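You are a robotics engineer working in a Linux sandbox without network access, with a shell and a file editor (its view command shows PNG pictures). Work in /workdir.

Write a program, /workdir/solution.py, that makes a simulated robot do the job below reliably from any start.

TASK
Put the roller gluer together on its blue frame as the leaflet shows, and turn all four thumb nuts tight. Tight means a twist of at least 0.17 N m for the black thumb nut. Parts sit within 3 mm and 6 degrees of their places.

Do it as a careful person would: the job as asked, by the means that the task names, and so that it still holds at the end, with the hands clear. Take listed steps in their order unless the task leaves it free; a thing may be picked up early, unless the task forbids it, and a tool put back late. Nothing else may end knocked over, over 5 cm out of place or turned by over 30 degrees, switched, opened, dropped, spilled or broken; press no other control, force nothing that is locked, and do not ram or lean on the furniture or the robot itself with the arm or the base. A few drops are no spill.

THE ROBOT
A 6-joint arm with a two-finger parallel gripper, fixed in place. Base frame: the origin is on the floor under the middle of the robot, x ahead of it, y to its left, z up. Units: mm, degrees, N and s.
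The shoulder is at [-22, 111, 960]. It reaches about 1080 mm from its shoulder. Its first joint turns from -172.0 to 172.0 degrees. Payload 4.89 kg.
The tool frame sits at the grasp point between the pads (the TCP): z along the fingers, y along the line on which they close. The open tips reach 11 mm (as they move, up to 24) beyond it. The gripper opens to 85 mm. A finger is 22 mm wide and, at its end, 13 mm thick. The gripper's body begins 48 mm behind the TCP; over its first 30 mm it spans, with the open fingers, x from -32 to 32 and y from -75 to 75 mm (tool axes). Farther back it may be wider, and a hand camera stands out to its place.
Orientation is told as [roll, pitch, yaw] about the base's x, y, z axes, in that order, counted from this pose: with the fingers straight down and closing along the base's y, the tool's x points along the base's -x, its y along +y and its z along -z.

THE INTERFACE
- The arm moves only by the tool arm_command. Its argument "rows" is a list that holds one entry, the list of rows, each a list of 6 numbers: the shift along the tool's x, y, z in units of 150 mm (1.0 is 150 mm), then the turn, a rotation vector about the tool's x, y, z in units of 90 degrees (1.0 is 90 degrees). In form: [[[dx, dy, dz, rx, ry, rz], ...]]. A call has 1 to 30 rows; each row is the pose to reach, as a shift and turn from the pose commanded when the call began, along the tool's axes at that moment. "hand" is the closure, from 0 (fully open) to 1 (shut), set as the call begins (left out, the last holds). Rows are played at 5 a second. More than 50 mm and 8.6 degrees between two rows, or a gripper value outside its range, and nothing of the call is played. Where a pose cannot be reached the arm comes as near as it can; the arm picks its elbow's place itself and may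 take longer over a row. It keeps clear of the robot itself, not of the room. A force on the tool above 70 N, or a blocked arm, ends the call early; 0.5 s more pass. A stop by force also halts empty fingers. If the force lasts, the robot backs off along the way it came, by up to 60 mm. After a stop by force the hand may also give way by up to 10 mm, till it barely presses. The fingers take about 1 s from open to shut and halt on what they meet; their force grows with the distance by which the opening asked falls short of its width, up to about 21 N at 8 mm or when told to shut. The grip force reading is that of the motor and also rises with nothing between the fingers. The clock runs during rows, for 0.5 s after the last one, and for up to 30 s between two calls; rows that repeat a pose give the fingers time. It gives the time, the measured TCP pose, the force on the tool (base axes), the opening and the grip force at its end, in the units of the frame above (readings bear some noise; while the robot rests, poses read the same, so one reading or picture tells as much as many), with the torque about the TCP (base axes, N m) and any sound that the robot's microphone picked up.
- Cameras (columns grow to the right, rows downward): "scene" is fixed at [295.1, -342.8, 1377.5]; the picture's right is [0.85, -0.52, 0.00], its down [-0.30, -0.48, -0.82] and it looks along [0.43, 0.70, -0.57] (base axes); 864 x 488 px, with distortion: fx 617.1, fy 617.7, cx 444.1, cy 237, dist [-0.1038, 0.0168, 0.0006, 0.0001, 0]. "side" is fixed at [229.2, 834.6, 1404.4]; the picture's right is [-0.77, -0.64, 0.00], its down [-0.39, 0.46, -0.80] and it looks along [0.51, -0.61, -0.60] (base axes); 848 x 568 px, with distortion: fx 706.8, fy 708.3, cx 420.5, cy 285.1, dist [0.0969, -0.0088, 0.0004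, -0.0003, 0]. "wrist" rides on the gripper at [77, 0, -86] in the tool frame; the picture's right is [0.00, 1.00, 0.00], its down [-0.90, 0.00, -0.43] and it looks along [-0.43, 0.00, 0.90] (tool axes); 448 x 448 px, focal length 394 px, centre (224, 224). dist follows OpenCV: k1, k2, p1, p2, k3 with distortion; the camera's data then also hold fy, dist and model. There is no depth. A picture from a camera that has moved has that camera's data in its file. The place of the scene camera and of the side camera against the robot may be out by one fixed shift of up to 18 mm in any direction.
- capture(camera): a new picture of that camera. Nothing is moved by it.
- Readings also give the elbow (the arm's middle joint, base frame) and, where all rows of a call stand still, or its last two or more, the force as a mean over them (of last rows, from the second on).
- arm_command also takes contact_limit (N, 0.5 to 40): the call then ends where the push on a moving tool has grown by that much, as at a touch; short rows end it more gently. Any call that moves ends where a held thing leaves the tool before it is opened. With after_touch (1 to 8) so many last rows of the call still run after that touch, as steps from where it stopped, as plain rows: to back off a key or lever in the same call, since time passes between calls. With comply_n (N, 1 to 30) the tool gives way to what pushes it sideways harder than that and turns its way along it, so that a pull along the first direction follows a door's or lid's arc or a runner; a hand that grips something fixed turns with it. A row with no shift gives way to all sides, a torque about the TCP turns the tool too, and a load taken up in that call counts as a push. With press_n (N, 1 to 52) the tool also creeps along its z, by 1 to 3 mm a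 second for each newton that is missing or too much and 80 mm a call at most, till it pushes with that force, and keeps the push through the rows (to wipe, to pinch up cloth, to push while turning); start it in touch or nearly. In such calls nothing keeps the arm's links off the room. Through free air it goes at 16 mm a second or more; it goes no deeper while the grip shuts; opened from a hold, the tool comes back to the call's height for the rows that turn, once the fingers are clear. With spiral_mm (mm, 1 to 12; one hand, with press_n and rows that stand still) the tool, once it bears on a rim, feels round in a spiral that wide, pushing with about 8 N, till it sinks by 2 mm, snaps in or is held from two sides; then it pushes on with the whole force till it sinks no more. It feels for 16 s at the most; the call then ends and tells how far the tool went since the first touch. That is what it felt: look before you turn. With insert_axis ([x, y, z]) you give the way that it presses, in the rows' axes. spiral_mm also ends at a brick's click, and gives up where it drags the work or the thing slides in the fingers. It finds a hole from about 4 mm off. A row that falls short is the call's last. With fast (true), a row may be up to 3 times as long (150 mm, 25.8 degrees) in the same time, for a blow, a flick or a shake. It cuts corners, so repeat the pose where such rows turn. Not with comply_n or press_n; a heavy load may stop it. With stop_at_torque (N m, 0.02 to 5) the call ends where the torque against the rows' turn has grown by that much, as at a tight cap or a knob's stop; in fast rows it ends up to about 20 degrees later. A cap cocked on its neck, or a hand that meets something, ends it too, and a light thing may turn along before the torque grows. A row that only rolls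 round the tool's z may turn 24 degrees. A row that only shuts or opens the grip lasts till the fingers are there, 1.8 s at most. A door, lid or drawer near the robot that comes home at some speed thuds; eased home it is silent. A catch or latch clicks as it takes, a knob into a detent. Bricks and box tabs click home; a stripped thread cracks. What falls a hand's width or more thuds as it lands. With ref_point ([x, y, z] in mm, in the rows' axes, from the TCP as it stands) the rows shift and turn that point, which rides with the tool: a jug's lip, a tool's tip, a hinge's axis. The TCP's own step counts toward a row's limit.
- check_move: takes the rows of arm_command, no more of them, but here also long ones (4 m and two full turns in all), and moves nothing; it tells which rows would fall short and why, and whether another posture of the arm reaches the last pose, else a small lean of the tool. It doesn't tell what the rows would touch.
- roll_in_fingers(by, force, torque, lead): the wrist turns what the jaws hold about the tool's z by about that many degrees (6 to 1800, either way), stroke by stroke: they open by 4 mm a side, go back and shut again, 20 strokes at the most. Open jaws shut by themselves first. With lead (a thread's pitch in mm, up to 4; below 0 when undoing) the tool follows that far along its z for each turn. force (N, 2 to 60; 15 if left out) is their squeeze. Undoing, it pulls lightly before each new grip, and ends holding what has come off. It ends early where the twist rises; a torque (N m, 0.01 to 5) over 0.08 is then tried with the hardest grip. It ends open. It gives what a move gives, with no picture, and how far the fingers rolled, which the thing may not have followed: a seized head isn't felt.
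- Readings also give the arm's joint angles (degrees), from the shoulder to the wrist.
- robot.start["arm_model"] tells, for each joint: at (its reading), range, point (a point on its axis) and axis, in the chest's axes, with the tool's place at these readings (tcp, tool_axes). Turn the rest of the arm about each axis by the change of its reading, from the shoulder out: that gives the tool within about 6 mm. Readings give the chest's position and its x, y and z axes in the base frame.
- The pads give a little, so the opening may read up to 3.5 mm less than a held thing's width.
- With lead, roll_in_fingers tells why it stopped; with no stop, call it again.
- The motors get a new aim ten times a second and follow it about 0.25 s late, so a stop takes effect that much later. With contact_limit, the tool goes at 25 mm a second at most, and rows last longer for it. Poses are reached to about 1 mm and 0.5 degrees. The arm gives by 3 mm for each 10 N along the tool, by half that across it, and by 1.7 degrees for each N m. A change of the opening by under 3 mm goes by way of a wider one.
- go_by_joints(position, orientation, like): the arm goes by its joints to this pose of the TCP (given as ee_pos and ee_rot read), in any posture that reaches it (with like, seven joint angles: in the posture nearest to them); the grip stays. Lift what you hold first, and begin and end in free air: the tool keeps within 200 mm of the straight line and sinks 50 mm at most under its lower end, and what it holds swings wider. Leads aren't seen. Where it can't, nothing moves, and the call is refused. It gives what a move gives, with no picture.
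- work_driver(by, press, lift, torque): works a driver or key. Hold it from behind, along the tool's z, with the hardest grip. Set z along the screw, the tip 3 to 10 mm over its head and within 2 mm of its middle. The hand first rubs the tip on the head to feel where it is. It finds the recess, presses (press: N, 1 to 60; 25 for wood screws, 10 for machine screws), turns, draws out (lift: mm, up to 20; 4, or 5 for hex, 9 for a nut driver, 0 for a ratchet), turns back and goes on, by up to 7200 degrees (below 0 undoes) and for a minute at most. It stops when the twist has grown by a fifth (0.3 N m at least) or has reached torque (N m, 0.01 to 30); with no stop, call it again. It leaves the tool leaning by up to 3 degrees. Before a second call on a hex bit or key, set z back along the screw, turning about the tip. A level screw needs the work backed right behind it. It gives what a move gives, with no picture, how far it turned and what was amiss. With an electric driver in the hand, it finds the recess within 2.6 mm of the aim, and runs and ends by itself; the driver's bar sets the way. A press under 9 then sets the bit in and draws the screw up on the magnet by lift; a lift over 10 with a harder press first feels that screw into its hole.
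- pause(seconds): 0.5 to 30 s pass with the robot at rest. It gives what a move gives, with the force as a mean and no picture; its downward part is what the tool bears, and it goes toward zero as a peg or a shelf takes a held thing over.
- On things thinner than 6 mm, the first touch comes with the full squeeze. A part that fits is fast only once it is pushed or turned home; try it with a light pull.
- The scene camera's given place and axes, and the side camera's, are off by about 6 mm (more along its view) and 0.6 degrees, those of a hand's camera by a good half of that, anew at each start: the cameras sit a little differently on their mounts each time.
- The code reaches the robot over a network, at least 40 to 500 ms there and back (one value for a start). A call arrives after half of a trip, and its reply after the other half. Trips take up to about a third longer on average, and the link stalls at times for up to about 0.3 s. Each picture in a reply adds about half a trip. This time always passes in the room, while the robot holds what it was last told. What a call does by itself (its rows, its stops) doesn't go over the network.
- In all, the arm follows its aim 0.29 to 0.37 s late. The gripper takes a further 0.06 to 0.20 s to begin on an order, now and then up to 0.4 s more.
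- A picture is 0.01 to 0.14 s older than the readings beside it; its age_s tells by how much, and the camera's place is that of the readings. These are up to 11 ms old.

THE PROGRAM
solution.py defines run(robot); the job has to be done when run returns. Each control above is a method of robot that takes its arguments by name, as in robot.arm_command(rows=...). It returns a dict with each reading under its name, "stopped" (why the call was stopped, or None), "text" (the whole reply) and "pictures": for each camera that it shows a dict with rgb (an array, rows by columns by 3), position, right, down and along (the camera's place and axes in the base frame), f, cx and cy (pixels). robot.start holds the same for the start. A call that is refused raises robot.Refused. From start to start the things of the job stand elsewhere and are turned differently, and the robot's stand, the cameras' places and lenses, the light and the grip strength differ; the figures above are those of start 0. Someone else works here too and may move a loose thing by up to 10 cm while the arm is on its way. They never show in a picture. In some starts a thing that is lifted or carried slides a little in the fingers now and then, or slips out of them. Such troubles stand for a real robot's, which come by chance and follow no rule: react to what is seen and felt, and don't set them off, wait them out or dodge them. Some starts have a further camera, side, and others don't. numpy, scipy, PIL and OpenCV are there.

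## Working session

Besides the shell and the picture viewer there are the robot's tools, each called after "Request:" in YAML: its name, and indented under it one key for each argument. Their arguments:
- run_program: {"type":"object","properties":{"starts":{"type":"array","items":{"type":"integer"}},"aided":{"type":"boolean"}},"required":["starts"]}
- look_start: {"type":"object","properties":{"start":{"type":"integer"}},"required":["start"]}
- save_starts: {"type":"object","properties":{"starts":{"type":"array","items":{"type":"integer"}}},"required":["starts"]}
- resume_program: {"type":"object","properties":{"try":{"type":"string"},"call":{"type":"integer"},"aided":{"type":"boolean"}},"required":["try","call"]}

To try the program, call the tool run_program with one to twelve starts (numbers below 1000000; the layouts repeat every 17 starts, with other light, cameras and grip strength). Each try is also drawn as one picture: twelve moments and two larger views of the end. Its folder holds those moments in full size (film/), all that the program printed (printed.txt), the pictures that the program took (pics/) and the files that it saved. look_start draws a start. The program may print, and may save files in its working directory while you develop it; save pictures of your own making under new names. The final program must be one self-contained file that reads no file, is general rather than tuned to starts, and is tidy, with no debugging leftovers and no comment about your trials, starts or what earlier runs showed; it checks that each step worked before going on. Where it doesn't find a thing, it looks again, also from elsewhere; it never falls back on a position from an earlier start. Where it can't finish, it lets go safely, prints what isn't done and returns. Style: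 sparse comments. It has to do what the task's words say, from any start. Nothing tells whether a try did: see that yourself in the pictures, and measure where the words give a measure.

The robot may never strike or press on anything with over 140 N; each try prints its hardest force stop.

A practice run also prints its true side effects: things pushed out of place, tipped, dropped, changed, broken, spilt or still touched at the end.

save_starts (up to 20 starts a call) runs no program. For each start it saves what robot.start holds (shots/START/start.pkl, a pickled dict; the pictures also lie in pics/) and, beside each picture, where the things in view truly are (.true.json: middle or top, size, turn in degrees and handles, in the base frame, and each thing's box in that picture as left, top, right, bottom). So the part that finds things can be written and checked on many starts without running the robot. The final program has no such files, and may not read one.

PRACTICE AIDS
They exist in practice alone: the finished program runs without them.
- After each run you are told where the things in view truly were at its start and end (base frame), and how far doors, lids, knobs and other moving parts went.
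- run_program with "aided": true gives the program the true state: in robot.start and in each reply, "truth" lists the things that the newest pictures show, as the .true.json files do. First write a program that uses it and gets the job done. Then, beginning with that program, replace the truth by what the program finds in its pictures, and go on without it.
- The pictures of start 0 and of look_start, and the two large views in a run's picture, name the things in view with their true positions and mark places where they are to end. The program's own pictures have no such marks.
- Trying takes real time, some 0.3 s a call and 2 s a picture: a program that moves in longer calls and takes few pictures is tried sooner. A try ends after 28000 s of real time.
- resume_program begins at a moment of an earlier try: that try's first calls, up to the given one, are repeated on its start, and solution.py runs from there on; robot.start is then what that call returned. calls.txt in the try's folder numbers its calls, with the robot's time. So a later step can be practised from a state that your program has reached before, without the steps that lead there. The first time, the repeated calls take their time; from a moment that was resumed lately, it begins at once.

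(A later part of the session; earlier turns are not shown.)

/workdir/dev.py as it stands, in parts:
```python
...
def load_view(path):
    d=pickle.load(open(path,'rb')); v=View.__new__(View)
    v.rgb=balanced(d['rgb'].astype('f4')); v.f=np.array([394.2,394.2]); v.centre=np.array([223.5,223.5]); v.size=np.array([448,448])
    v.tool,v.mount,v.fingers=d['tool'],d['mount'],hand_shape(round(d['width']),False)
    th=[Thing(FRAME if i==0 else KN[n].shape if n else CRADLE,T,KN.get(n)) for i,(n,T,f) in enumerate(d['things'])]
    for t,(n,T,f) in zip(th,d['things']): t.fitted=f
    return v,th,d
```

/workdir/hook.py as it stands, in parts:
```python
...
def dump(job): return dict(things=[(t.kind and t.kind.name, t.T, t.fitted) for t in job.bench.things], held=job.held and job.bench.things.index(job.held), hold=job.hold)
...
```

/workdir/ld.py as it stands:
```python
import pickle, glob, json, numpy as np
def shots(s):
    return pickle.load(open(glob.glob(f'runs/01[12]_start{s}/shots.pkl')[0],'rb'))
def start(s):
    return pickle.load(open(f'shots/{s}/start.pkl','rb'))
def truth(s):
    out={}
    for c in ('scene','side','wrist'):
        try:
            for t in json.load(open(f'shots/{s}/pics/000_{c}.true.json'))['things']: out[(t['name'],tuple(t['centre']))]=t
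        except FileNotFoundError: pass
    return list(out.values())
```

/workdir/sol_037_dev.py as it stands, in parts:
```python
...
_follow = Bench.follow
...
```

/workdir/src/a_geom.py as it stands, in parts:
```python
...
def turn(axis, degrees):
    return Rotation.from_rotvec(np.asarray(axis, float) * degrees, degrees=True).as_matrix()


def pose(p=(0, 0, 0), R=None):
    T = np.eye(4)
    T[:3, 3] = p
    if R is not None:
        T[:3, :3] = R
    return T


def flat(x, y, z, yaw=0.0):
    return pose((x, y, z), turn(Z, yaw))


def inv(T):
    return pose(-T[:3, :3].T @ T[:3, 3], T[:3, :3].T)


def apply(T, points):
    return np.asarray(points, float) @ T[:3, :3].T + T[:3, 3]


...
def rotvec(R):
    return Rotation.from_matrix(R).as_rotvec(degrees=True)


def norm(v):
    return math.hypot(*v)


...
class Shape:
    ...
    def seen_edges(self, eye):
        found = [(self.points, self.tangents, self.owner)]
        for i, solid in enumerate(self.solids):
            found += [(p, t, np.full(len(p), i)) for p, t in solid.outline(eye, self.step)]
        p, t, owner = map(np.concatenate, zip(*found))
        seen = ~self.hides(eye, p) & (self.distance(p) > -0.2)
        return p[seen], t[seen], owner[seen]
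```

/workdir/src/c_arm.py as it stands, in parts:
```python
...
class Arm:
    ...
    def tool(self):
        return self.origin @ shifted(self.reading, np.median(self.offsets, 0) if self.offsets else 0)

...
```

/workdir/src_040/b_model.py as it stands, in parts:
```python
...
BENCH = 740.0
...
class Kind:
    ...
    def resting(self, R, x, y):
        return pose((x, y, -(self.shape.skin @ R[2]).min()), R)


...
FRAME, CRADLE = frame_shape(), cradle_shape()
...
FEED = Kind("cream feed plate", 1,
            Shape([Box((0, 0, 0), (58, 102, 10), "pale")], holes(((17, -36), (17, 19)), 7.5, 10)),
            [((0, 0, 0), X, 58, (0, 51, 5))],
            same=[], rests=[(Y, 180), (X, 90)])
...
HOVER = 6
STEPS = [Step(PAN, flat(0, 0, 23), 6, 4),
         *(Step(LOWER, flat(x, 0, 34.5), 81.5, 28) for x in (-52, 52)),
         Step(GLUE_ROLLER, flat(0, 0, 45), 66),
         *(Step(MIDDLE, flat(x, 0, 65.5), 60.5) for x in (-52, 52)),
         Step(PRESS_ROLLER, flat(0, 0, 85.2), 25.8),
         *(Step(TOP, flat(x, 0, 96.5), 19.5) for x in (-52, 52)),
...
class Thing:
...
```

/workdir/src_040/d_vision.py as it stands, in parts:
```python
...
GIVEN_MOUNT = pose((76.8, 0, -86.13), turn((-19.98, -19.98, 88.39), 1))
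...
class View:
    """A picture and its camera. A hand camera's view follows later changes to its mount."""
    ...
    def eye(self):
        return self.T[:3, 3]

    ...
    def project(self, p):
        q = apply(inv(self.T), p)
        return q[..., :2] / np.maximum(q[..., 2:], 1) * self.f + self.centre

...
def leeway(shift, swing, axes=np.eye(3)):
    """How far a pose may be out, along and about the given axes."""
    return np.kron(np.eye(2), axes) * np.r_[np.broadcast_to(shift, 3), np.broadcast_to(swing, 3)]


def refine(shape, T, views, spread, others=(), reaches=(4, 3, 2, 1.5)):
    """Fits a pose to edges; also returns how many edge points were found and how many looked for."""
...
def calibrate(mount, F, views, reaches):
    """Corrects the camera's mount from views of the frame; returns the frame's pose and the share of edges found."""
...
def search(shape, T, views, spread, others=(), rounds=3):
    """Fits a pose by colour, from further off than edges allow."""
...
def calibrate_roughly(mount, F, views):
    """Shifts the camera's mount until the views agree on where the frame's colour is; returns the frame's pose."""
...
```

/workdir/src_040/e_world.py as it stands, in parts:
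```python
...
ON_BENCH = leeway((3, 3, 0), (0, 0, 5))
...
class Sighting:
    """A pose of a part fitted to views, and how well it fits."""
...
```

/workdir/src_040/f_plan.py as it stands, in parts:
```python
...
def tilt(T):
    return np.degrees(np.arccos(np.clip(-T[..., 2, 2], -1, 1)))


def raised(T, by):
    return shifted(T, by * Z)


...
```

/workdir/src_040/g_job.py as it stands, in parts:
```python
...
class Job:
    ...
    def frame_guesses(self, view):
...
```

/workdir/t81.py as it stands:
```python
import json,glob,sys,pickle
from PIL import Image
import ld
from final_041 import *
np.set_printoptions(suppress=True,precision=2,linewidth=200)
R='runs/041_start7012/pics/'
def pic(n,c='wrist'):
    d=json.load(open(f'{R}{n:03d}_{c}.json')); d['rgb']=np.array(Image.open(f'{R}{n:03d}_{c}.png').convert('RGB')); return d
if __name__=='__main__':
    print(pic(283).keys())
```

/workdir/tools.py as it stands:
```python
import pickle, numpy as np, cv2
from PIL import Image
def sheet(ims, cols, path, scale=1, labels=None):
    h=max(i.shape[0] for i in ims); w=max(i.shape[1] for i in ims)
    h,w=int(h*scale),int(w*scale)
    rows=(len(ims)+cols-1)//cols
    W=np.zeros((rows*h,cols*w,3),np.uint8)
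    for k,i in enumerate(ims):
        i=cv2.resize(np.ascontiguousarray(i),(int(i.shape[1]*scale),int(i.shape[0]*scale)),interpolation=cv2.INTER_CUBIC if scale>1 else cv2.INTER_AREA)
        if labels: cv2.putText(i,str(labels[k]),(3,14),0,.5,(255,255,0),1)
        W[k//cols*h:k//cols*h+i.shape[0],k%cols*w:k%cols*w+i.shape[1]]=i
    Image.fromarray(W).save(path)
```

```bash
cd /workdir; cat > t82.py <<'EOF'
from t81 import *
import glob,os
ns=sorted(int(os.path.basename(p)[:3]) for p in glob.glob(R+'*_wrist.png'))
print(ns)
origin=flat(0,0,-BENCH); mount=GIVEN_MOUNT.copy()
class J(Job):
    def __init__(s): pass
j=J()
class A: pass
j.arm=A(); j.arm.shoulder=np.array([-22,111,220.])
views=[View(pic(n),origin,mount,85) for n in ns[1:11]]
score,F=j.frame_guesses(views[0])[0]; print(score,F)
for _ in range(3):
    F,support=calibrate(mount,calibrate_roughly(mount,F,views[:5]),views[:5],(8,6,4,3,2,2,2)); print(support)
    if support>.8: break
F,s=calibrate(mount,F,views,(4,3,2,2,1.5,1.5)); print(F,s,mount)
pickle.dump((inv(F)@origin,mount),open('cal7012.pkl','wb'))
EOF
time python t82.py; cat src/e_world.py | sed -n 1,110p
```

```text
[0, 3, 5, 8, 10, 14, 17, 19, 22, 24, 27, 30, 37, 43, 48, 54, 61, 65, 72, 78, 80, 86, 92, 95, 101, 106, 109, 118, 120, 123, 133, 139, 145, 147, 153, 158, 162, 167, 176, 178, 184, 189, 191, 197, 202, 204, 210, 215, 217, 223, 228, 230, 236, 251, 253, 258, 274, 276, 283, 288, 294, 299, 307, 313, 318, 324, 329, 337, 343, 348, 353, 359, 367, 372, 378, 383, 388, 397, 402, 407, 412, 418, 426, 431, 436, 442, 447, 455, 463, 465, 468, 473, 478, 480, 485, 490, 492, 497, 512, 514, 519, 533]
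0.9341148062279709 [[ -0.     1.     0.   620.34]
 [ -1.    -0.     0.   304.53]
 [  0.     0.     1.     8.29]
 [  0.     0.     0.     1.  ]]
0.9068428906416542
[[  0.     1.     0.   624.58]
 [ -1.     0.     0.   304.68]
 [  0.    -0.     1.     0.59]
 [  0.     0.     0.     1.  ]] 0.9092369477911647 [[  0.    -0.9   -0.43  77.37]
 [  1.     0.    -0.    -0.22]
 [  0.    -0.43   0.9  -92.6 ]
 [  0.     0.     0.     1.  ]]


# ---------------------------------------------------------------- the bench, in the frame's axes

ON_BENCH = leeway((3, 3, 0), (0, 0, 5))
MAP_CORNER, MAP_SIZE, COARSE = np.array([-520, -340]), np.array([1000, 840]), 4


def lookup(grid, p, cell=1):
    i = np.clip(np.rint((p[..., :2] - MAP_CORNER) / cell).astype(int), 0, MAP_SIZE // cell - 1)
    return grid[i[..., 0], i[..., 1]]


def grown(grid, by):
    return cv2.dilate(grid, cv2.getStructuringElement(cv2.MORPH_ELLIPSE, (2 * by + 1, 2 * by + 1)))


def levelled(kind, T):
    """The same pose of a round part, spun on its axis so that its y is level."""
    if kind.spin is None or abs(T[2, :3] @ kind.spin) > 0.999:
        return T
    axis = T[:3, :3] @ kind.spin
    y = unit(np.cross(Z, axis))
    axes = [axis, y, np.cross(axis, y)] if kind.spin is X else [np.cross(y, axis), y, axis]
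    return pose(T[:3, 3], np.column_stack(axes))


def rested(kind, T):
    """The pose made level if the part lies nearly flat on the bench."""
    if kind.spin is not X:
        up = np.eye(3)[np.abs(T[2, :3]).argmax()] * np.sign(T[2, :3])
        flat_pose = kind.resting(turn(unit(cross(T[:3, :3] @ up, Z)), angle(T[:3, :3] @ up, Z)) @ T[:3, :3], *T[:2, 3])
        if gap(T, flat_pose)[0] < 3 and gap(T, flat_pose)[1] < 8:
            T = flat_pose
    return levelled(kind, T)


def apart(a, b):
    return b.shape.distance(apply(inv(b.T) @ a.T, a.shape.skin)).min()


def possible(kind, T, others):
    """Whether a part could lie there, neither sunk nor floating; a roller may lie on a part not yet found."""
    near = [other for other in others if norm((other.T - T)[:3, 3]) < other.shape.radius + kind.shape.radius + 5]
    clearance = min([apply(T, kind.shape.skin)[:, 2].min()] + [apart(Thing(kind.shape, T), other) for other in near])
    return -3.5 < clearance < (22 if kind.spin is X else 4)


class Sighting:
    """A pose of a part fitted to views, and how well it fits."""

    def __init__(self, kind, T, views, spread, others, reaches=(4, 3, 2, 1.5)):
        views = [view for view in views if view.shows(apply(T, kind.shape.skin[::7]), others).mean() > 0.15]
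        self.T, self.colour, self.edges, self.evidence, self.share, self.ground = T, 0, 0, -1e9, 0, 0
        if not views:
            return
        T, found, count = refine(kind.shape, T, views, spread, others, reaches)
        self.T, self.edges, self.evidence = T, found / max(count, 20), 2 * found - count
        stencils = [Stencil(view, kind.shape, T, others) for view in views]
        self.colour, self.share = colour_score(stencils, T[None])[0], max(s.share for s in stencils)
        self.ground = np.concatenate([s.ground(T, others) for s in stencils] + [[0]]).mean()

    @property
    def merit(self):
        return self.colour + self.edges + min(self.ground, 0.6) / 2

    @property
    def sound(self):
        return self.colour > 0.35 and self.edges > 0.55 and self.merit > 1.5 or self.colour > 0.1 and self.edges > 0.88

    @property
    def plausible(self):
        """Good enough for a part that is expected there; glare may have washed out its colour."""
        return self.sound or self.colour > 0.15 and self.edges > 0.7 or self.edges > 0.85


def right_way_round(kind, seen, axes, views, others):
    """The sighting, or that of the part turned over about one of these axes, whichever the edges bear out."""
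    flips = [R for R in (turn(axis, 180) for axis in axes) if not any(np.allclose(R, S) for S in kind.same)]
    rivals = [Sighting(kind, seen.T @ pose(R=R), views, leeway((2, 2, 1), 1), others) for R in flips]
    rivals = [rival for rival in rivals if rival.colour > seen.colour - 0.1]
    return max([seen] + rivals, key=lambda s: s.evidence + 15 * (s.T[2, 2] > 0.9))


def fit_cradle(T, views, others):
    """The share of the cradle's edges that are found near this pose, and the pose that they give."""
    T, score = search(CRADLE, T, views, leeway((8, 8, 0), (0, 0, 5)), others)
    T, found, count = refine(CRADLE, T, views, ON_BENCH, others, (8, 6, 4, 3, 2, 1.5))
    return (score > 0.3) * found / max(count, 1), T


class Bench:
    def __init__(self):
        self.things, self.doubtful, self.overlooked = [Thing(FRAME, np.eye(4))], [], []
        axes = [np.arange(a, a + n, COARSE) for a, n in zip(MAP_CORNER, MAP_SIZE)]
        self.cells = np.stack(np.meshgrid(*axes, [0], indexing="ij"), -1)[:, :, 0].astype(float)
        self.bare, self.covered, self.foreign = np.zeros((3, *self.cells.shape[:2]), bool)

    def others(self, *things):
        return [thing for thing in self.things if thing not in things]

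    def loose(self, kind=None):
        return [thing for thing in self.things if thing.kind and not thing.fitted and kind in (None, thing.kind)]

    def missing(self):
        return [kind for kind in KINDS for _ in range(kind.count - sum(thing.kind is kind for thing in self.things))]

    def lose(self, thing):
        self.things.remove(thing)
        self.doubtful.append(thing)
real	0m4.297s
user	0m4.975s
sys	0m0.223s
```

```bash
cd /workdir; cat src/f_plan.py
```

```text
# ---------------------------------------------------------------- planning

# A grasp is the tool's pose in the part's axes: G as it comes, H once the jaws have pulled the part square.
Grasp = collections.namedtuple("Grasp", "cost G H width span")
Plan = collections.namedtuple("Plan", "cost G H width opening direct")
Seat = collections.namedtuple("Seat", "cost place above")
REGRASP, RELEASE, TALLEST_PART = 40, 4, 42
GRIP_DEPTHS, GRIP_OFFSETS = (3, 5, 6.5, 8, 9.5, 11, 14, 18, 24), (0, -4, 4, -8, 8, -14, 14, -22, 22, -32, 32)
ARM_RADIUS = 54
UNDERSIDE = np.array([(x, y, -math.sqrt(ARM_RADIUS ** 2 - x * x - y * y))
                      for x in range(-48, 49, 8) for y in range(-48, 49, 8) if math.hypot(x, y) < ARM_RADIUS - 3])


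def tilt(T):
    return np.degrees(np.arccos(np.clip(-T[..., 2, 2], -1, 1)))


def raised(T, by):
    return shifted(T, by * Z)


def square_grasps(middle, closing, width, half, pitch):
    """Grasps on one pair of faces, each with the patch that it touches; a broad hold near the middle is cheapest."""
    patch = np.stack(np.meshgrid(*(np.linspace(-h, h, 1 + int(2 * h)) for h in half)), -1).reshape(-1, 3)
    for degrees in range(0, 360, pitch):
        z = turn(closing, degrees) @ (-Z if closing is not Z else X)
        x = cross(closing, z)
        across, along = patch @ x, patch @ z
        for depth, aside in itertools.product(GRIP_DEPTHS, GRIP_OFFSETS):
            tip = along.min() + depth
            touch = (np.abs(across - aside) < 9.5) & (along < tip - 0.9)
            if not touch.any() or tip > along.max() + 14:
                continue
            bite, breadth = tip - along[touch].min(), max(np.ptp(across[touch]), np.ptp(along[touch]))
            cost = 0.4 * abs(aside) + 0.1 * abs(depth - 12) + max(np.abs(across[touch] - aside).min() - 4, 0) ** 2
            cost += 0.2 * max(11 - bite, 0) ** 2 + 0.4 * max(9 - breadth, 0) ** 2
            G = pose(middle + aside * x + (tip - tip_reach(width)) * z, np.column_stack([x, closing, z]))
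            if breadth > 3:
                yield Grasp(cost, G, G, width, width), patch[touch] + middle, degrees


def skewed(grasp, touched):
    """Ways to come at a grasp askew, for what is too far off to be taken squarely."""
    cost, H, _, width, _ = grasp
    hub = touched.mean(0)
    if width < 6:
        hub[2] = touched[:, 2].max()
        outward = H[:3, 1] * np.sign(H[:3, 1] @ hub)
        for a in (20, 25, 30, 35):
            R = turn(cross(Z, outward), a)
            G = shifted(pose(R=R) @ shifted(H, -hub), hub + 9 * R @ outward)
            yield Grasp(cost + 15 + a / 2, G, raised(H, -9 * math.tan(math.radians(a))), width, 21)
    elif width < 50 and -0.75 < H[2, 2] < -0.45:
        for a in (-30, -15, 15, 30):
            G = shifted(flat(0, 0, 0, a) @ shifted(H, -hub), hub)
            yield Grasp(cost + 15 + abs(a), G, H, width, width + 0.6 * abs(a))


@functools.lru_cache(None)
def grasps(kind):
    """All grasps on a kind of part, as columns."""
    found, flip = [], flat(0, 0, 0, 180)
    spins = [np.eye(4)] if kind.spin is None else [pose(R=turn(kind.spin, a)) for a in range(-90, 90, 15)]
    for rank, (middle, closing, width, half) in enumerate(kind.grips):
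        pitch = 360 if closing is kind.spin else 10 if kind.spin is X or width < 6 else 5
        for grasp, touched, degrees in square_grasps(middle, closing, width, half, pitch):
            options, skewable = ([grasp], degrees % 15 == 0) if width >= 6 else ([], grasp.G[2, 2] < -0.8)
            if skewable and kind.spin is None and np.ptp(touched, axis=0).max() > 9:
                options += skewed(grasp, touched)
            found += [g._replace(cost=g.cost + 6 * min(rank, 2), G=S @ g.G @ F, H=S @ g.H @ F)
                      for g in options for S in spins for F in (np.eye(4), flip)]
    return Grasp(*(np.array(column) for column in zip(*found)))


@functools.lru_cache(None)
def equals(kind):
    """The turns that leave the part looking the same."""
    spins = [np.eye(3)] if kind.spin is None else [turn(kind.spin, a) for a in range(0, 360, 15)]
    return np.array([pose(R=S @ R) for R in kind.same for S in spins])


def hand_corners(T, width):
    """The outer corners of the pads, the camera and the links, for one pose of the tool or for many."""
    x, y, z, p = np.moveaxis(T[..., :3, :], -1, 0)
    width = np.asarray(width)[..., None]
    corners = [(11 * i, j * (width / 2 + 7), tip_reach(width)) for i in (-1, 1) for j in (-1, 1)]
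    corners += [(96, 0, -81), (-53, 0, -84), (0, 75, -62), (0, -75, -62)]
    return np.array([p + a * x + b * y + c * z for a, b, c in corners])


def stances(kind, G, width):
    """The ways to stand a part on the bench, and what each costs if it is held so; upright is cheapest."""
    turns = np.array([rest @ half @ S[:3, :3] for rest in kind.rests for S in equals(kind)
                      for half in (np.eye(3), turn(Z, 180))[:1 + (abs(rest[2, 2]) < 0.9)]])
    up = turns[:, 2].T
    wrong = np.array([min(angle(R[2], S[2, :3]) for S in equals(kind)) for R in turns])
    lean = np.degrees(np.arccos(np.clip(-G[..., :3, 2] @ up, -1, 1)))
    drop = np.maximum((kind.shape.skin @ up).min(0) - (hand_corners(G, width) @ up).min(0) + 1, 0)
    return turns, np.where(lean < 63, wrong + 0.3 * lean + 30 * np.abs(G[..., :3, 1] @ up) + drop ** 2, np.inf)


@functools.lru_cache(None)
def prospects(kind):
    """For each grasp, the tool's least lean over the part's place, and the cost of standing it on the bench instead."""
    _, _, G, width, _ = grasps(kind)
    batches = np.array_split(np.arange(len(G)), len(G) // 1000 + 1)
    lean = [tilt(equals(kind)[::1 if kind.spin is not Z else 24, None] @ G[i]).min(0) for i in batches]
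    return np.concatenate(lean), np.concatenate([stances(kind, G[i], width[i])[1].min(1) for i in batches])


def steepest(kind):
    return 8 if kind is NUT else 32


class Space:
    """Room for the arm among these things. Plans keep a margin that a hold, once taken, may use up."""

    def __init__(self, arm, bench, things, lenient=False):
        self.arm, self.bench, self.give, self.heights = arm, bench, 2.2 * lenient, bench.heights(things)
        self.snug, self.easy = grown(self.heights, 1 if lenient else 2), grown(self.heights, 6)

    def room(self):
        """For each coarse cell, how far the free bench reaches round it."""
        return COARSE * ndimage.distance_transform_edt(self.bench.bare & (self.easy[::COARSE, ::COARSE] == 0))

    def overlap(self, grid, T, points):
        p = apply(T, points)
        return (lookup(grid, p) - p[:, 2]).max()

    def arm_overlap(self, T):
        p = self.arm.bones(T)[:, None] + UNDERSIDE
        return (lookup(self.easy, p) - p[..., 2]).max()

    def cost(self, T, width, opening):
        """What it costs to hold something this wide at T and to open that far there; inf where there is no room."""
        hand = hand_shape(round(opening)).skin + (0, 0, tip_reach(width) - tip_reach(opening))
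        if not self.arm.reaches(T) or self.overlap(self.snug, T, hand) > self.give - 1.2:
            return np.inf
        arm_overlap = self.arm_overlap(T)
        if arm_overlap > 2 * self.give:
            return np.inf
        tight = 4 * (self.overlap(self.easy, T, hand) > -1.2) + max(arm_overlap + 15, 0)
        return tight + max(30 - self.arm.slack(T), 0) / 4 + (self.arm.roll(T) / 110) ** 2

    def seat(self, step, G, width):
        """How best to put in a part that is held so: the part's pose, and how far above that it has to be let go."""
        places = step.goal @ equals(step.kind)
        best, opening = None, min(width + RELEASE, 85)
        for lean, place in sorted(zip(tilt(places @ G), places), key=lambda item: item[0]):
            if lean > steepest(step.kind) + self.give or best and best.cost < 0.6 * lean:
                break
            T = place @ G
            above = max(self.overlap(self.snug, T, hand_shape(round(opening)).skin) + 2, 0) if step.slide else 0
            if above <= step.slide + self.give and self.arm.slack(raised(T, step.entry + HOVER)) > 3:
                cost = 0.6 * lean + 0.2 * above + self.cost(raised(T, above), width, opening)
                if cost < (best.cost if best else np.inf):
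                    best = Seat(cost, place, above)
        return best

    def pick(self, thing, step=None, site=None):
        """The best way to take hold of a thing, for this step at this site, or else just to move it."""
        kind = thing.kind
        flaws, G, H, widths, spans = grasps(kind)
        lean, stand = prospects(kind)
        tools = thing.T @ G
        costs = flaws + 0.25 * tilt(tools) + 20 * np.abs(tools[:, 2, 1])
        for T in thing.shunned:
            alike = (np.abs(tools[:, :3, 1] @ T[:3, 1]) > 0.95) & (tools[:, :3, 2] @ T[:3, 2] > 0.97)
            costs = costs + 20 * alike * np.exp(-(((tools - T)[:, :3, 3] / (25, 25, 6)) ** 2).sum(1))
        aside = stand + REGRASP * bool(step)
        direct = (lean < steepest(kind)) & bool(step)
        least = costs + np.where(direct, np.minimum(0.6 * lean + 2 * flaws, aside), aside)
        corners = hand_corners(tools, spans)
        free = (tilt(tools) < 63) & np.isfinite(least) & (lookup(self.snug, corners) < corners[..., 2] - 1).all(0)
        best = None
        for i in sorted(np.flatnonzero(free), key=least.item):
            bound = best.cost - 1 if best else np.inf
            if least[i] >= bound:
                break
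            openings = np.minimum(spans[i] + np.array([13, 7]), 85)
            room, opening = min((self.cost(tools[i], spans[i], w) + 3 * k, w) for k, w in enumerate(openings))
            if least[i] + room < bound:
                seat = direct[i] and site.seat(step, H[i], widths[i])
                cost = costs[i] + room + min(seat.cost + 2 * flaws[i] if seat else np.inf, aside[i])
                if cost < bound:
                    best = Plan(cost, G[i], H[i], widths[i], opening, cost < costs[i] + room + aside[i])
        return best

    def drag(self, thing):
        """The shut hand's pose with a fingertip behind a part, or else on it, and the stroke that draws it out."""
        hand, body, middle = hand_shape(1).skin, apply(thing.T, thing.shape.skin), thing.T[:3, 3]
        top, room, options = body[body[:, 2] > body[:, 2].max() - 1], self.room(), []
        for bearing, length in itertools.product(range(0, 360, 15), (40, 20)):
            way = turn(Z, bearing) @ X
            path = body + np.arange(5, length + 6, 5)[:, None, None] * way
            if (lookup(self.heights, path) > path[..., 2] + 1.5).mean(1).max() > 0.03:
                continue
            then = self.pick(Thing(thing.shape, shifted(thing.T, length * way), thing.kind))
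            clear = min(lookup(room, middle + length * way, COARSE), 35)
            gain = 0.3 * clear + 0.2 * length - 0.5 * (min(then.cost, 60) if then else 80)
            rear = top[np.linalg.norm((top - middle + 30 * way)[:, :2], axis=1).argmin()]
            for aside, lean, roll in itertools.product((0, 20, -20, 45, -45, 90, -90), (10, 25, 40, 52), range(8)):
                R = turn(Z, bearing + aside) @ turn(Y, lean) @ turn(Z, 45 * roll) @ DOWN
                points = hand @ R.T
                tip = points[points[:, 2] < points[:, 2].min() + 0.5].mean(0)
                cost = 0.1 * abs(lean - 25) + 0.1 * abs(aside) + 2 * (roll % 2) - gain
                options += [(cost, pose(rear - tip - 3 * way - 2 * Z, R), length * way),
                            (cost + 20, pose(rear - tip + 2.5 * way, R), length * way)]
        for _, T, stroke in sorted(options, key=lambda option: option[0]):
            if all(self.cost(shifted(T, t * stroke - Z), 1, 1) < 15 for t in np.linspace(0, 1, 9)):
                return T, stroke
        return None

    def way_out(self, T, hold, thing, width):
        """The least shift after which a part held on the bench can be lifted without catching under the machine."""
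        roof = grown(self.bench.heights([other for other in self.bench.things if other.fitted], False), 4)
        body = apply(T @ hold, thing.shape.skin)
        if body[:, 2].min() < 3 and lookup(roof, body).any():
            for length, bearing in itertools.product((8, 16, 24, 32), range(0, 360, 15)):
                way = turn(Z, bearing) @ (length, 0, 1.5)
                if not lookup(roof, body + way).any() and self.cost(shifted(T, way), width, width) < np.inf:
                    return way
        return np.zeros(3)

    def route(self, A, B, points):
        """The way from A to B as three stretches: straight up, across over what stands between, and straight down."""
        roomy = np.maximum(grown(self.easy, 6), TALLEST_PART)
        across = [A] + self.arm.line(A, B, 12)
        z = [T[2, 3] + max(self.overlap(roomy, T, points) + 10, self.arm_overlap(T), 0) for T in across]
        z = ndimage.maximum_filter1d(z, 3, mode="nearest") if len(z) > 3 else np.full(len(z), max(z))
        z = np.minimum(np.maximum.accumulate(z), np.maximum.accumulate(z[::-1])[::-1])
        across = [raised(T, height - T[2, 3]) for T, height in zip(across, z)]
        stretches = self.arm.line(A, across[0], 10), across, self.arm.line(across[-1], B, 10)
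        return [[self.arm.within_reach(T) for T in stretch] for stretch in stretches]
```

```bash
cd /workdir; cat > t83.py <<'EOF'
from t81 import *
from tools import sheet
origin,mount=pickle.load(open('cal7012.pkl','rb'))
def draw(view,things,K=2,col=(255,0,255),im=None):
    if im is None: im=cv2.resize(np.clip(view.rgb,0,255).astype('u1'),None,fx=K,fy=K,interpolation=cv2.INTER_CUBIC)
    for th in things:
        p=apply(th.T,th.shape.seen_edges(apply(inv(th.T),view.eye))[0]); p=p[apply(inv(view.T),p)[:,2]>5]
        for u in (view.project(p)+.5)*K-.5:
            if abs(u).max()<5000: cv2.circle(im,(int(round(u[0])),int(round(u[1]))),0,col,-1)
    return im
step=STEPS[14]; print(step.kind.name)
others=[Thing(FRAME,np.eye(4))]+[Thing(s.kind.shape,s.goal) for s in STEPS[:14]]
ims=[]
for n in (276,283,288,313,343,402,407,412,418,426,431,436,442,447,455):
    v=View(pic(n),origin,mount,58)
    print(n,v.tool[:3,3],'tilt',tilt(v.tool).round(1),'y',v.tool[:3,1])
    T=raised(step.goal,step.entry+HOVER)
    if n in (283,288,313,343,402,418):
        s=Sighting(FEED,T,[v],leeway((3,3,3),2),others); print('   free',(s.T-T)[:3,3],rotvec(s.T[:3,:3]),round(s.colour,2),round(s.edges,2))
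        F,a,b=refine(FRAME,np.eye(4),[v],leeway((.5,.5,0),0),others[1:]+[Thing(FEED.shape,T)],(2,1.5)); print('   frame',F[:3,3],a,b)
    im=draw(v,[Thing(FEED.shape,T)]); im=draw(v,others[:1],col=(255,255,0),im=im)
    if n in (276,283,418,426): ims.append(im)
Image.fromarray(np.vstack([np.hstack(ims[:2]),np.hstack(ims[2:])])).save('v.png')
EOF
python t83.py
```

```text
cream feed plate
276 [ 93.18 128.26  90.68] tilt 0.1 y [-0.98  0.22  0.  ]
283 [  9.93 -87.76 114.53] tilt 0.7 y [ 1.   -0.   -0.01]
   free [ 0.83 -0.96 -1.44] [ 0.32  0.26 -0.03] 0.7 0.87
   frame [ 0.11  0.   -0.  ] 4 5
288 [  8.93 -86.57 115.25] tilt 0.5 y [ 1.   -0.   -0.01]
   free [-0.16  0.06 -0.7 ] [-0.19  0.22 -0.22] 0.65 0.86
   frame [ 0.13  0.   -0.  ] 3 5
313 [  9.29 -86.58 113.42] tilt 0.4 y [ 1. -0. -0.]
   free [ 0.3   0.56 -1.62] [-0.21  0.31 -0.19] 0.61 0.88
   frame [ 0.02  0.   -0.  ] 2 4
343 [  9.23 -86.61 115.25] tilt 0.2 y [1.   0.01 0.  ]
   free [ 0.3   0.09 -0.66] [-0.02  0.34  0.27] 0.66 0.87
   frame [ 0.14  0.   -0.  ] 2 3
402 [  9.57 -87.06 114.83] tilt 0.5 y [ 1.   -0.    0.01]
   free [ 0.74  0.05 -0.6 ] [-0.2  -0.28 -0.24] 0.66 0.86
   frame [ 0.09  0.   -0.  ] 1 3
407 [  8.6  -86.85 114.35] tilt 0.1 y [ 1. -0.  0.]
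412 [  9.27 -87.12 115.5 ] tilt 0.4 y [ 1.   -0.    0.01]
418 [  9.67 -87.65 115.74] tilt 0.4 y [1.   0.   0.01]
   free [ 0.85 -0.51  0.4 ] [-0.11 -0.2   0.02] 0.68 0.87
   frame [ 0.12  0.   -0.  ] 2 3
426 [-144.66  -88.23   91.07] tilt 0.1 y [-0.77 -0.64  0.  ]
431 [  8.58 -87.09 115.65] tilt 0.3 y [1. 0. 0.]
436 [  9.12 -87.06 115.28] tilt 0.2 y [ 1.  0. -0.]
442 [  8.59 -86.82 115.72] tilt 0.2 y [1.   0.01 0.  ]
447 [  9.08 -86.27 116.27] tilt 0.5 y [1.   0.01 0.01]
455 [-143.42  -88.07   89.69] tilt 0.2 y [-0.77 -0.64 -0.  ]
```

View /workdir/v.png

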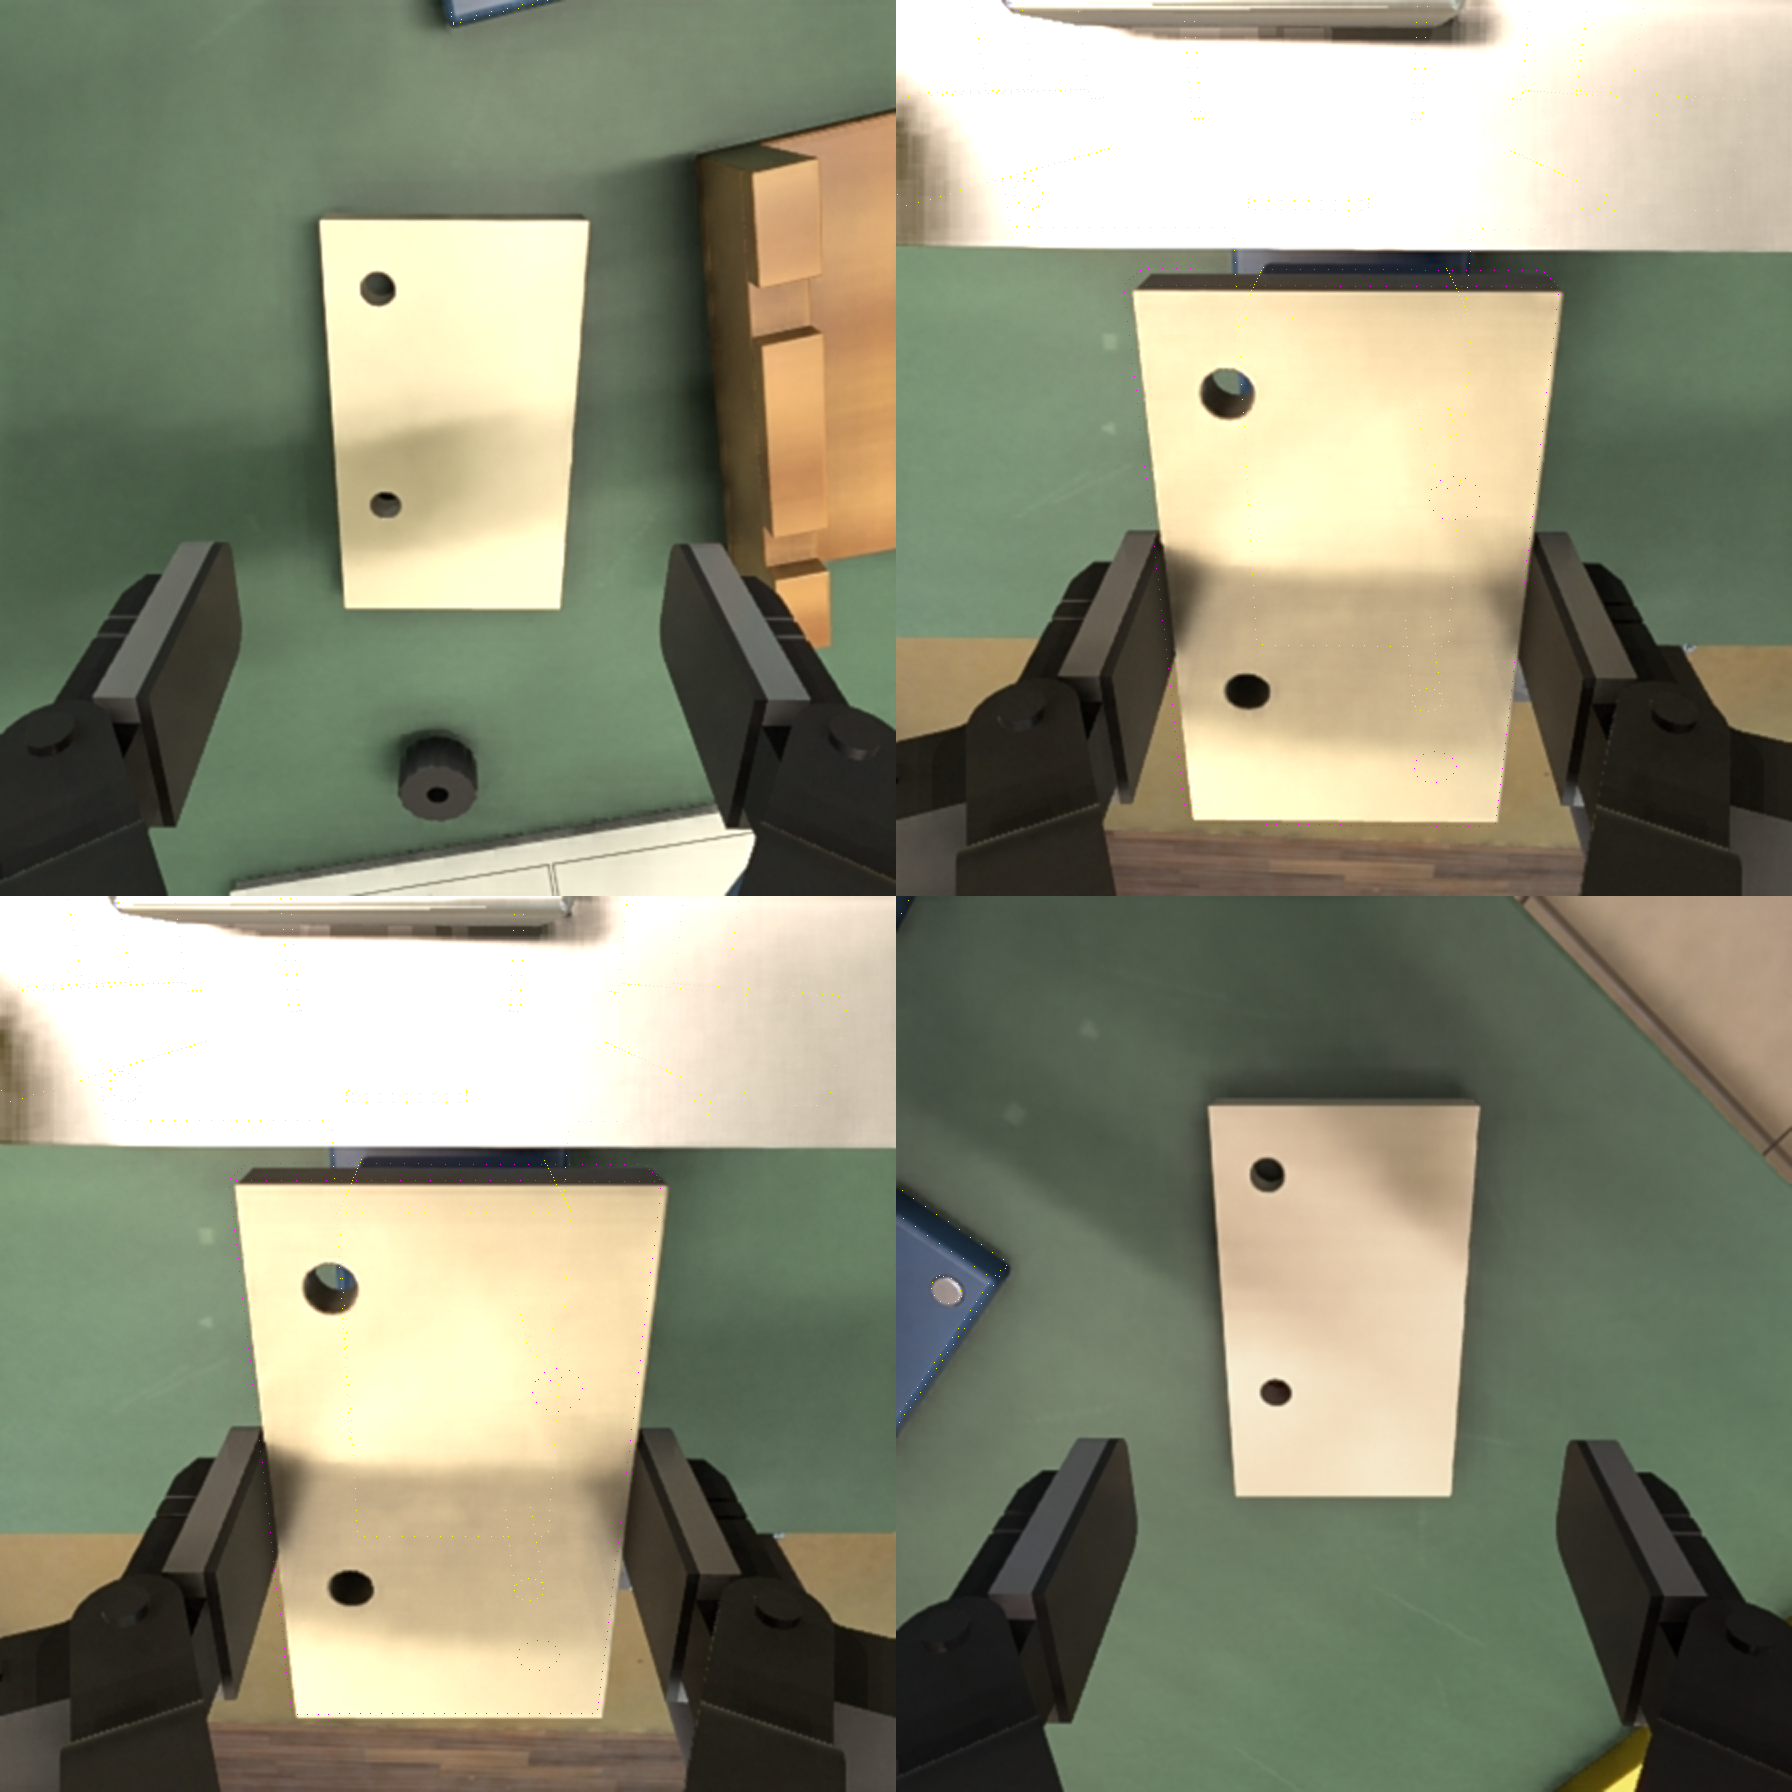

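```bash
cd /workdir; sed -n 110,330p src/e_world.py
```

```text
        self.doubtful.append(thing)

    def pinned(self, thing):
        """Whether another loose part lies over this one."""
        above = cv2.erode(self.heights([other for other in self.loose() if other is not thing], False), np.ones((3, 3)))
        p = apply(thing.T, thing.shape.skin)
        return (lookup(above, p) - p[:, 2]).max() > 8

    def chart(self, view):
        """Notes where the view shows bare bench, and where something that is not known."""
        cells = self.cells.reshape(-1, 3)
        shown = np.flatnonzero(view.shows(cells, self.things))
        u, v = np.rint(view.project(cells[shown])).astype(int).T
        bare = view.likeness[0, v, u] > 0.5
        self.bare.flat[shown[bare]] = self.covered.flat[shown[~bare]] = True

    def within(self, kind, p):
        """Whether a place is on the known bench, and not on something else that stood there from the first."""
        away = np.linalg.norm((self.cells - p)[..., :2], axis=2)
        return self.bare[away < 70].any() and (kind in self.overlooked or self.foreign[away < 12].sum() < 12)

    def unknown(self):
        """Coarse heights for what is not modelled: low clutter, and the leaflets that lean back behind the work."""
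        clutter = cv2.morphologyEx((self.covered & ~self.bare).astype(np.uint8), cv2.MORPH_OPEN, np.ones((3, 3)))
        behind = self.cells[..., 1]
        bare = cv2.morphologyEx(self.bare.astype(np.uint8), cv2.MORPH_OPEN, np.ones((3, 3))) > 0
        foot = ndimage.grey_closing(np.where(bare, behind, -1e3).max(1), 21)
        known = (foot > 200) & ((behind > foot[:, None]) & (clutter > 0)).any(1)
        usual = np.median(foot[known]) if known.any() else 1e3
        foot = np.where(known, foot, np.maximum(foot, usual))
        # A wide patch is the floor beyond the bench's edge, over which a finger may hang.
        wide = cv2.morphologyEx(clutter, cv2.MORPH_OPEN, np.ones((11, 11)))
        brink = (wide - cv2.erode(wide, np.ones((11, 11)))) * (behind < 200)
        return np.maximum(18 * clutter - 16 * brink, np.clip(1.8 * (behind - foot[:, None]), 0, 290)).astype(np.float32)

    def heights(self, things, unknown=True):
        grid = np.repeat(np.repeat(self.unknown(), COARSE, 0), COARSE, 1) if unknown else np.zeros(MAP_SIZE, np.float32)
        for thing in things:
            lo, patch = thing.relief()
            i, j = lo - MAP_CORNER
            if min(i, j) >= 0:
                window = grid[i:i + patch.shape[0], j:j + patch.shape[1]]
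                np.maximum(window, patch[:window.shape[0], :window.shape[1]], out=window)
        return grid

    def floors(self, kind, place, view):
        """The heights of the known surfaces on which a part seen in this direction could be lying."""
        middle = kind.resting(np.eye(3), 0, 0)[2, 3]
        z = np.arange(140.0, 2, -1)
        below = lookup(self.heights(self.things, False), view.at_height(view.project(place), z[:, None] + middle))
        found = z[np.abs(below - z) <= 0.5]
        return [*found[np.diff(found, prepend=999) < -8][:2], 0]

    def guesses(self, kind, place, view, others, tumbled):
        """Rough poses of a part seen in this direction, a few for each way that it could lie, with their scores."""
        found, floors = [], self.floors(kind, place, view) if tumbled else [0]
        for rest, floor in itertools.product(kind.rests if tumbled else kind.rests[:1], floors):
            upright = abs(rest[2, 2]) > 0.9
            yaws = range(0, 360 if kind is GLUE_ROLLER or not upright else 1 if kind.spin is Z else 180, 15)
            poses = [kind.resting(turn(Z, yaw) @ rest, 0, 0) for yaw in yaws]
            middle = view.at_height(view.project(place), poses[0][2, 3] + floor)
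            found += scan(kind.shape, view, [pose(middle, T[:3, :3]) for T in poses], 0.6 * kind.radius, others)[:4]
        return sorted(found, key=lambda guess: -guess[0])

    def identify(self, kind, guesses, views, tumbled, rivals=()):
        """The best fit that can be had from these guesses; a part is taken to lie flat unless it is clearly askew."""
        shape, others, (top, T) = kind.shape, self.things, guesses[0]
        points = apply(T, shape.skin[::7])
        views = sorted(views, key=lambda v: norm(v.eye - T[:3, 3]) / (0.01 + v.shows(points, others).mean() ** 2))[:3]
        level, askew = [], list(rivals)
        for score, T in guesses[:14]:
            if score < 0.6 * top or not tumbled and any(s.merit > 2.05 for s in level + askew):
                break
            level.append(Sighting(kind, search(shape, T, views, ON_BENCH, others, 1)[0], views, ON_BENCH, others))
            if tumbled or kind.spin is X:
                ray = np.r_[unit(views[0].eye - T[:3, 3]) * 12, 0, 0, 0]
                spread = np.column_stack([leeway(3, (0, 10, 6) if kind.spin is X else 12, T[:3, :3]), ray])
                T = search(shape, nudged(T, ray), views, spread, others, 4)[0]
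                askew.append(Sighting(kind, T, views, spread / 2, others))

        def worth(seen):
            return seen.merit + 0.15 * (seen in level and kind.spin is not X) + possible(kind, seen.T, others)

        axes = (X, Y, Z) if tumbled else (Z,) if kind in (FEED, GLUE_ROLLER) else ()
        return right_way_round(kind, max(level + askew, key=worth), axes, views, others)

    def find(self, kind, views, fresh, tumbled):
        """Yields sightings of unknown parts of this kind that the fresh views show, the likeliest first."""
        def new(p, view):
            alike = [t for t in self.things[1:] if any(s.paint == kind.paint for s in t.shape.solids)]
            return view.shows(p + [(0, 0, 0), (5, 0, 0), (-5, 0, 0), (0, 5, 0), (0, -5, 0)], alike).mean() > 0.5

        height, leads = kind.resting(np.eye(3), 0, 0)[2, 3], []
        spots = [(contrast, p, view) for view in fresh for contrast, p in blobs(view, kind.paint, kind.radius, height)
                 if not tumbled or self.within(kind, p)]
        spots.sort(key=lambda spot: -spot[0])
        for contrast, p, view in spots:
            if len(leads) == 12 or contrast <= 0.25 * spots[0][0]:
                break
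            if sum(norm(p - q) < 20 for _, q, _ in leads) < 2 and new(p, view):
                leads.append((self.guesses(kind, p, view, self.things, tumbled), p, view))
        for guesses, p, view in sorted(leads, key=lambda lead: -lead[0][0][0]):
            if guesses[0][0] > 0.2 and new(p, view):
                seen = self.identify(kind, guesses, views, tumbled)
                if seen.sound and seen.ground > 0.35 and possible(kind, seen.T, self.things):
                    yield seen

    def find_cradle(self, views):
        guesses = [scan(CRADLE, view, [flat(p[0], p[1], 0, yaw) for yaw in range(0, 180, 15)], 24, self.things)[0]
                   for view in views for contrast, p in blobs(view, "wood", 60, 20)
                   if contrast > 0.15 and norm(p) < 320]
        fits = [fit_cradle(guess @ flat(0, 0, 0, yaw), views, self.things)
                for _, guess in sorted(guesses, key=lambda guess: -guess[0])[:2] for yaw in (0, 90)]
        share, T = max(fits, key=lambda fit: fit[0], default=(0, None))
        if share:
            self.things.append(Thing(CRADLE, T))

    def follow_cradle(self, view):
        """The rollers' cradle stands loose, and what falls against it may move it."""
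        for cradle in [thing for thing in self.things if thing.shape is CRADLE]:
            others = self.others(cradle)
            _, found, count = refine(CRADLE, cradle.T, [view], leeway((0.3, 0.3, 0), 0), others, (1.5,))
            if count > 120 and found < 0.7 * count:
                share, T = fit_cradle(cradle.T, [view], others)
                if share > 0.85:
                    cradle.T = T

    def find_in_place(self, step, view):
        """Adds the step's part if it has dropped into its place, or hangs on the way there."""
        kind = step.kind
        if kind in self.missing():
            seen = max((Sighting(kind, step.goal @ flat(0, 0, height), [view], leeway((1.5, 1.5, 3), 2), self.things)
                        for height in np.arange(0, step.entry + 3, 4)), key=lambda s: s.merit)
            if seen.sound and possible(kind, seen.T, self.things):
                self.things.append(Thing(kind.shape, levelled(kind, seen.T), kind))

    def stock(self, views, fresh, tumbled=False):
        """Adds the parts that the views show, up to the number in the kit; tumbled ones may lie any way up."""
        for kind in KINDS:
            missing, found = self.missing().count(kind), []
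            for seen in self.find(kind, views, fresh, tumbled) if missing else ():
                found.append((seen.merit, Thing(kind.shape, rested(kind, seen.T), kind)))
                self.things.append(found[-1][1])
                if sum(merit > 1.95 for merit, _ in found) >= missing:
                    break
            for rank, (_, thing) in enumerate(sorted(found, key=lambda item: -item[0])):
                if rank < missing:
                    self.covered &= thing.shape.distance(apply(inv(thing.T), self.cells)) > 8
                else:
                    self.things.remove(thing)

    def confirm(self, thing, first, second):
        """Keeps a part that one view has shown only if another shows it too; the two together tell how it lies."""
        kind, views = thing.kind, [first, second]
        self.things.remove(thing)
        guesses = self.guesses(kind, thing.T[:3, 3], second, self.things, True)
        seen = self.identify(kind, guesses, views, True, [Sighting(kind, thing.T, views, leeway(2, 2), self.things)])
        if seen.plausible and Sighting(kind, seen.T, [second], leeway(1, 1), self.things).plausible:
            self.things.append(Thing(kind.shape, rested(kind, seen.T), kind))

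    def follow(self, thing, views, free=False):
        """Fits a known part anew to these views; False if they do not show it there."""
        kind, others = thing.kind, self.others(thing)
        free = free or kind.spin is X or abs(apply(thing.T, thing.shape.skin)[:, 2].min()) > 0.01
        spread = leeway(2, 2) if free else ON_BENCH
        seen = Sighting(kind, thing.T, views, spread, others)
        if not seen.sound or seen.merit < 1.92:
            rival = Sighting(kind, search(thing.shape, thing.T, views, 2 * spread, others)[0], views, spread, others)
            if apply(rival.T, thing.shape.skin)[:, 2].min() > -5:
                seen = max(seen, rival, key=lambda s: (s.plausible, s.merit + 0.08 * (s is not rival)))
        if seen.plausible:
            thing.T = rested(kind, seen.T)
        return seen.plausible
```

```bash
cd /workdir; nproc; cat > t84.py <<'EOF'
from dev import *
from multiprocessing import Pool
def one(path):
    try:
        d=pickle.load(open(path,'rb'))
        if d['things'][d['index']][0]!=FEED.name: return None
        v,th,d=load_view(path)
    except Exception as e: return None
    thing=th[d['index']]; others=[t for t in th if t is not thing]
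    if thing.T[2,3]>30: return None
    free=abs(apply(thing.T,thing.shape.skin)[:,2].min())>0.01
    seen=Sighting(FEED,thing.T,[v],leeway(2,2) if free else ON_BENCH,others)
    if not seen.plausible: return (path,None)
    riv=[Sighting(FEED,seen.T@pose(R=turn(a,180)),[v],leeway((2,2,1),1),others) for a in (Z,X,Y)]
    return path,norm(v.eye-thing.T[:3,3]),seen.share,seen.evidence,[r.evidence for r in riv],free
if __name__=='__main__':
    paths=sorted(glob.glob('runs/0[34]*/v*_follow.pkl')); print(len(paths))
    with Pool(8) as p: out=[r for r in p.map(one,paths,20) if r]
    pickle.dump(out,open('t84.pkl','wb'))
    ok=[r for r in out if r[1]]
    print(len(out),len(ok))
    ok.sort(key=lambda r:r[3]-max(r[4]))
    for r in ok[:25]: print(r[0],round(r[1]),round(r[2],2),r[3],r[4],r[5])
    print(np.percentile([r[3]-max(r[4]) for r in ok],[5,25,50,75]))
EOF
time OMP_NUM_THREADS=1 python t84.py
cat > t85.py <<'EOF'
from t81 import *
origin,mount=pickle.load(open('cal7012.pkl','rb'))
others=[Thing(FRAME,np.eye(4))]
for n in (276,307,337,367,397,426,455):
    v=View(pic(n),origin,mount,71)
    yaw=math.degrees(math.atan2(v.tool[1,1],v.tool[0,1]))
    T=FEED.resting(turn(Z,yaw),*v.tool[:2,3])
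    seen=Sighting(FEED,search(FEED.shape,T,[v],2*ON_BENCH,others)[0],[v],ON_BENCH,others)
    print(n,seen.evidence,[Sighting(FEED,seen.T@pose(R=turn(a,180)),[v],leeway((2,2,1),1),others).evidence for a in (Z,X,Y)])
EOF
python t85.py
```

```text
2
3762
105 102
runs/037_start374/v057_follow.pkl 189 0.9 82 [86, 88, 84] False
runs/031_start304/v085_follow.pkl 191 1.0 165 [153, 153, 151] False
runs/032_start314/v061_follow.pkl 184 1.0 178 [157, 157, 156] False
runs/037_start402/v042_follow.pkl 354 1.0 66 [38, 39, 42] False
runs/040_start406/v053_follow.pkl 191 1.0 197 [157, 157, 155] False
runs/030_start204/v084_follow.pkl 203 1.0 221 [173, 173, 173] False
runs/034_start353/v057_follow.pkl 191 1.0 206 [147, 155, 146] False
runs/031_start302/v056_follow.pkl 191 1.0 200 [142, 148, 140] False
runs/035_start367/v063_follow.pkl 202 1.0 227 [174, 172, 171] False
runs/036_start383/v056_follow.pkl 189 1.0 175 [115, 122, 115] False
runs/032_start314/v058_follow.pkl 184 1.0 214 [159, 160, 158] False
runs/034_start355/v056_follow.pkl 186 1.0 211 [157, 156, 155] False
runs/037_start388/v081_follow.pkl 185 1.0 218 [158, 164, 160] False
runs/034_start350/v054_follow.pkl 188 1.0 214 [159, 158, 157] False
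runs/039_start400/v055_follow.pkl 188 1.0 214 [159, 158, 157] False
runs/030_start204/v081_follow.pkl 190 1.0 213 [156, 157, 154] False
runs/032_start320/v057_follow.pkl 188 1.0 207 [149, 149, 151] False
runs/034_start351/v064_follow.pkl 196 1.0 213 [155, 156, 157] False
runs/034_start352/v058_follow.pkl 187 1.0 218 [160, 160, 162] False
runs/035_start361/v067_follow.pkl 187 1.0 209 [153, 153, 152] False
runs/035_start363/v053_follow.pkl 192 1.0 211 [155, 155, 154] False
runs/035_start366/v055_follow.pkl 191 1.0 220 [160, 164, 158] False
runs/035_start367/v060_follow.pkl 192 1.0 207 [150, 151, 148] False
runs/036_start370/v060_follow.pkl 194 1.0 215 [157, 159, 155] False
runs/037_start375/v057_follow.pkl 187 1.0 215 [155, 155, 159] False
[48.15 56.   58.5  60.  ]
276 159 [218, 158, 171]
307 159 [218, 157, 158]
337 159 [217, 157, 158]
367 159 [215, 157, 158]
397 158 [215, 157, 159]
426 159 [216, 158, 159]
455 159 [216, 158, 159]
real	0m30.823s
user	0m39.655s
sys	0m6.669s
```

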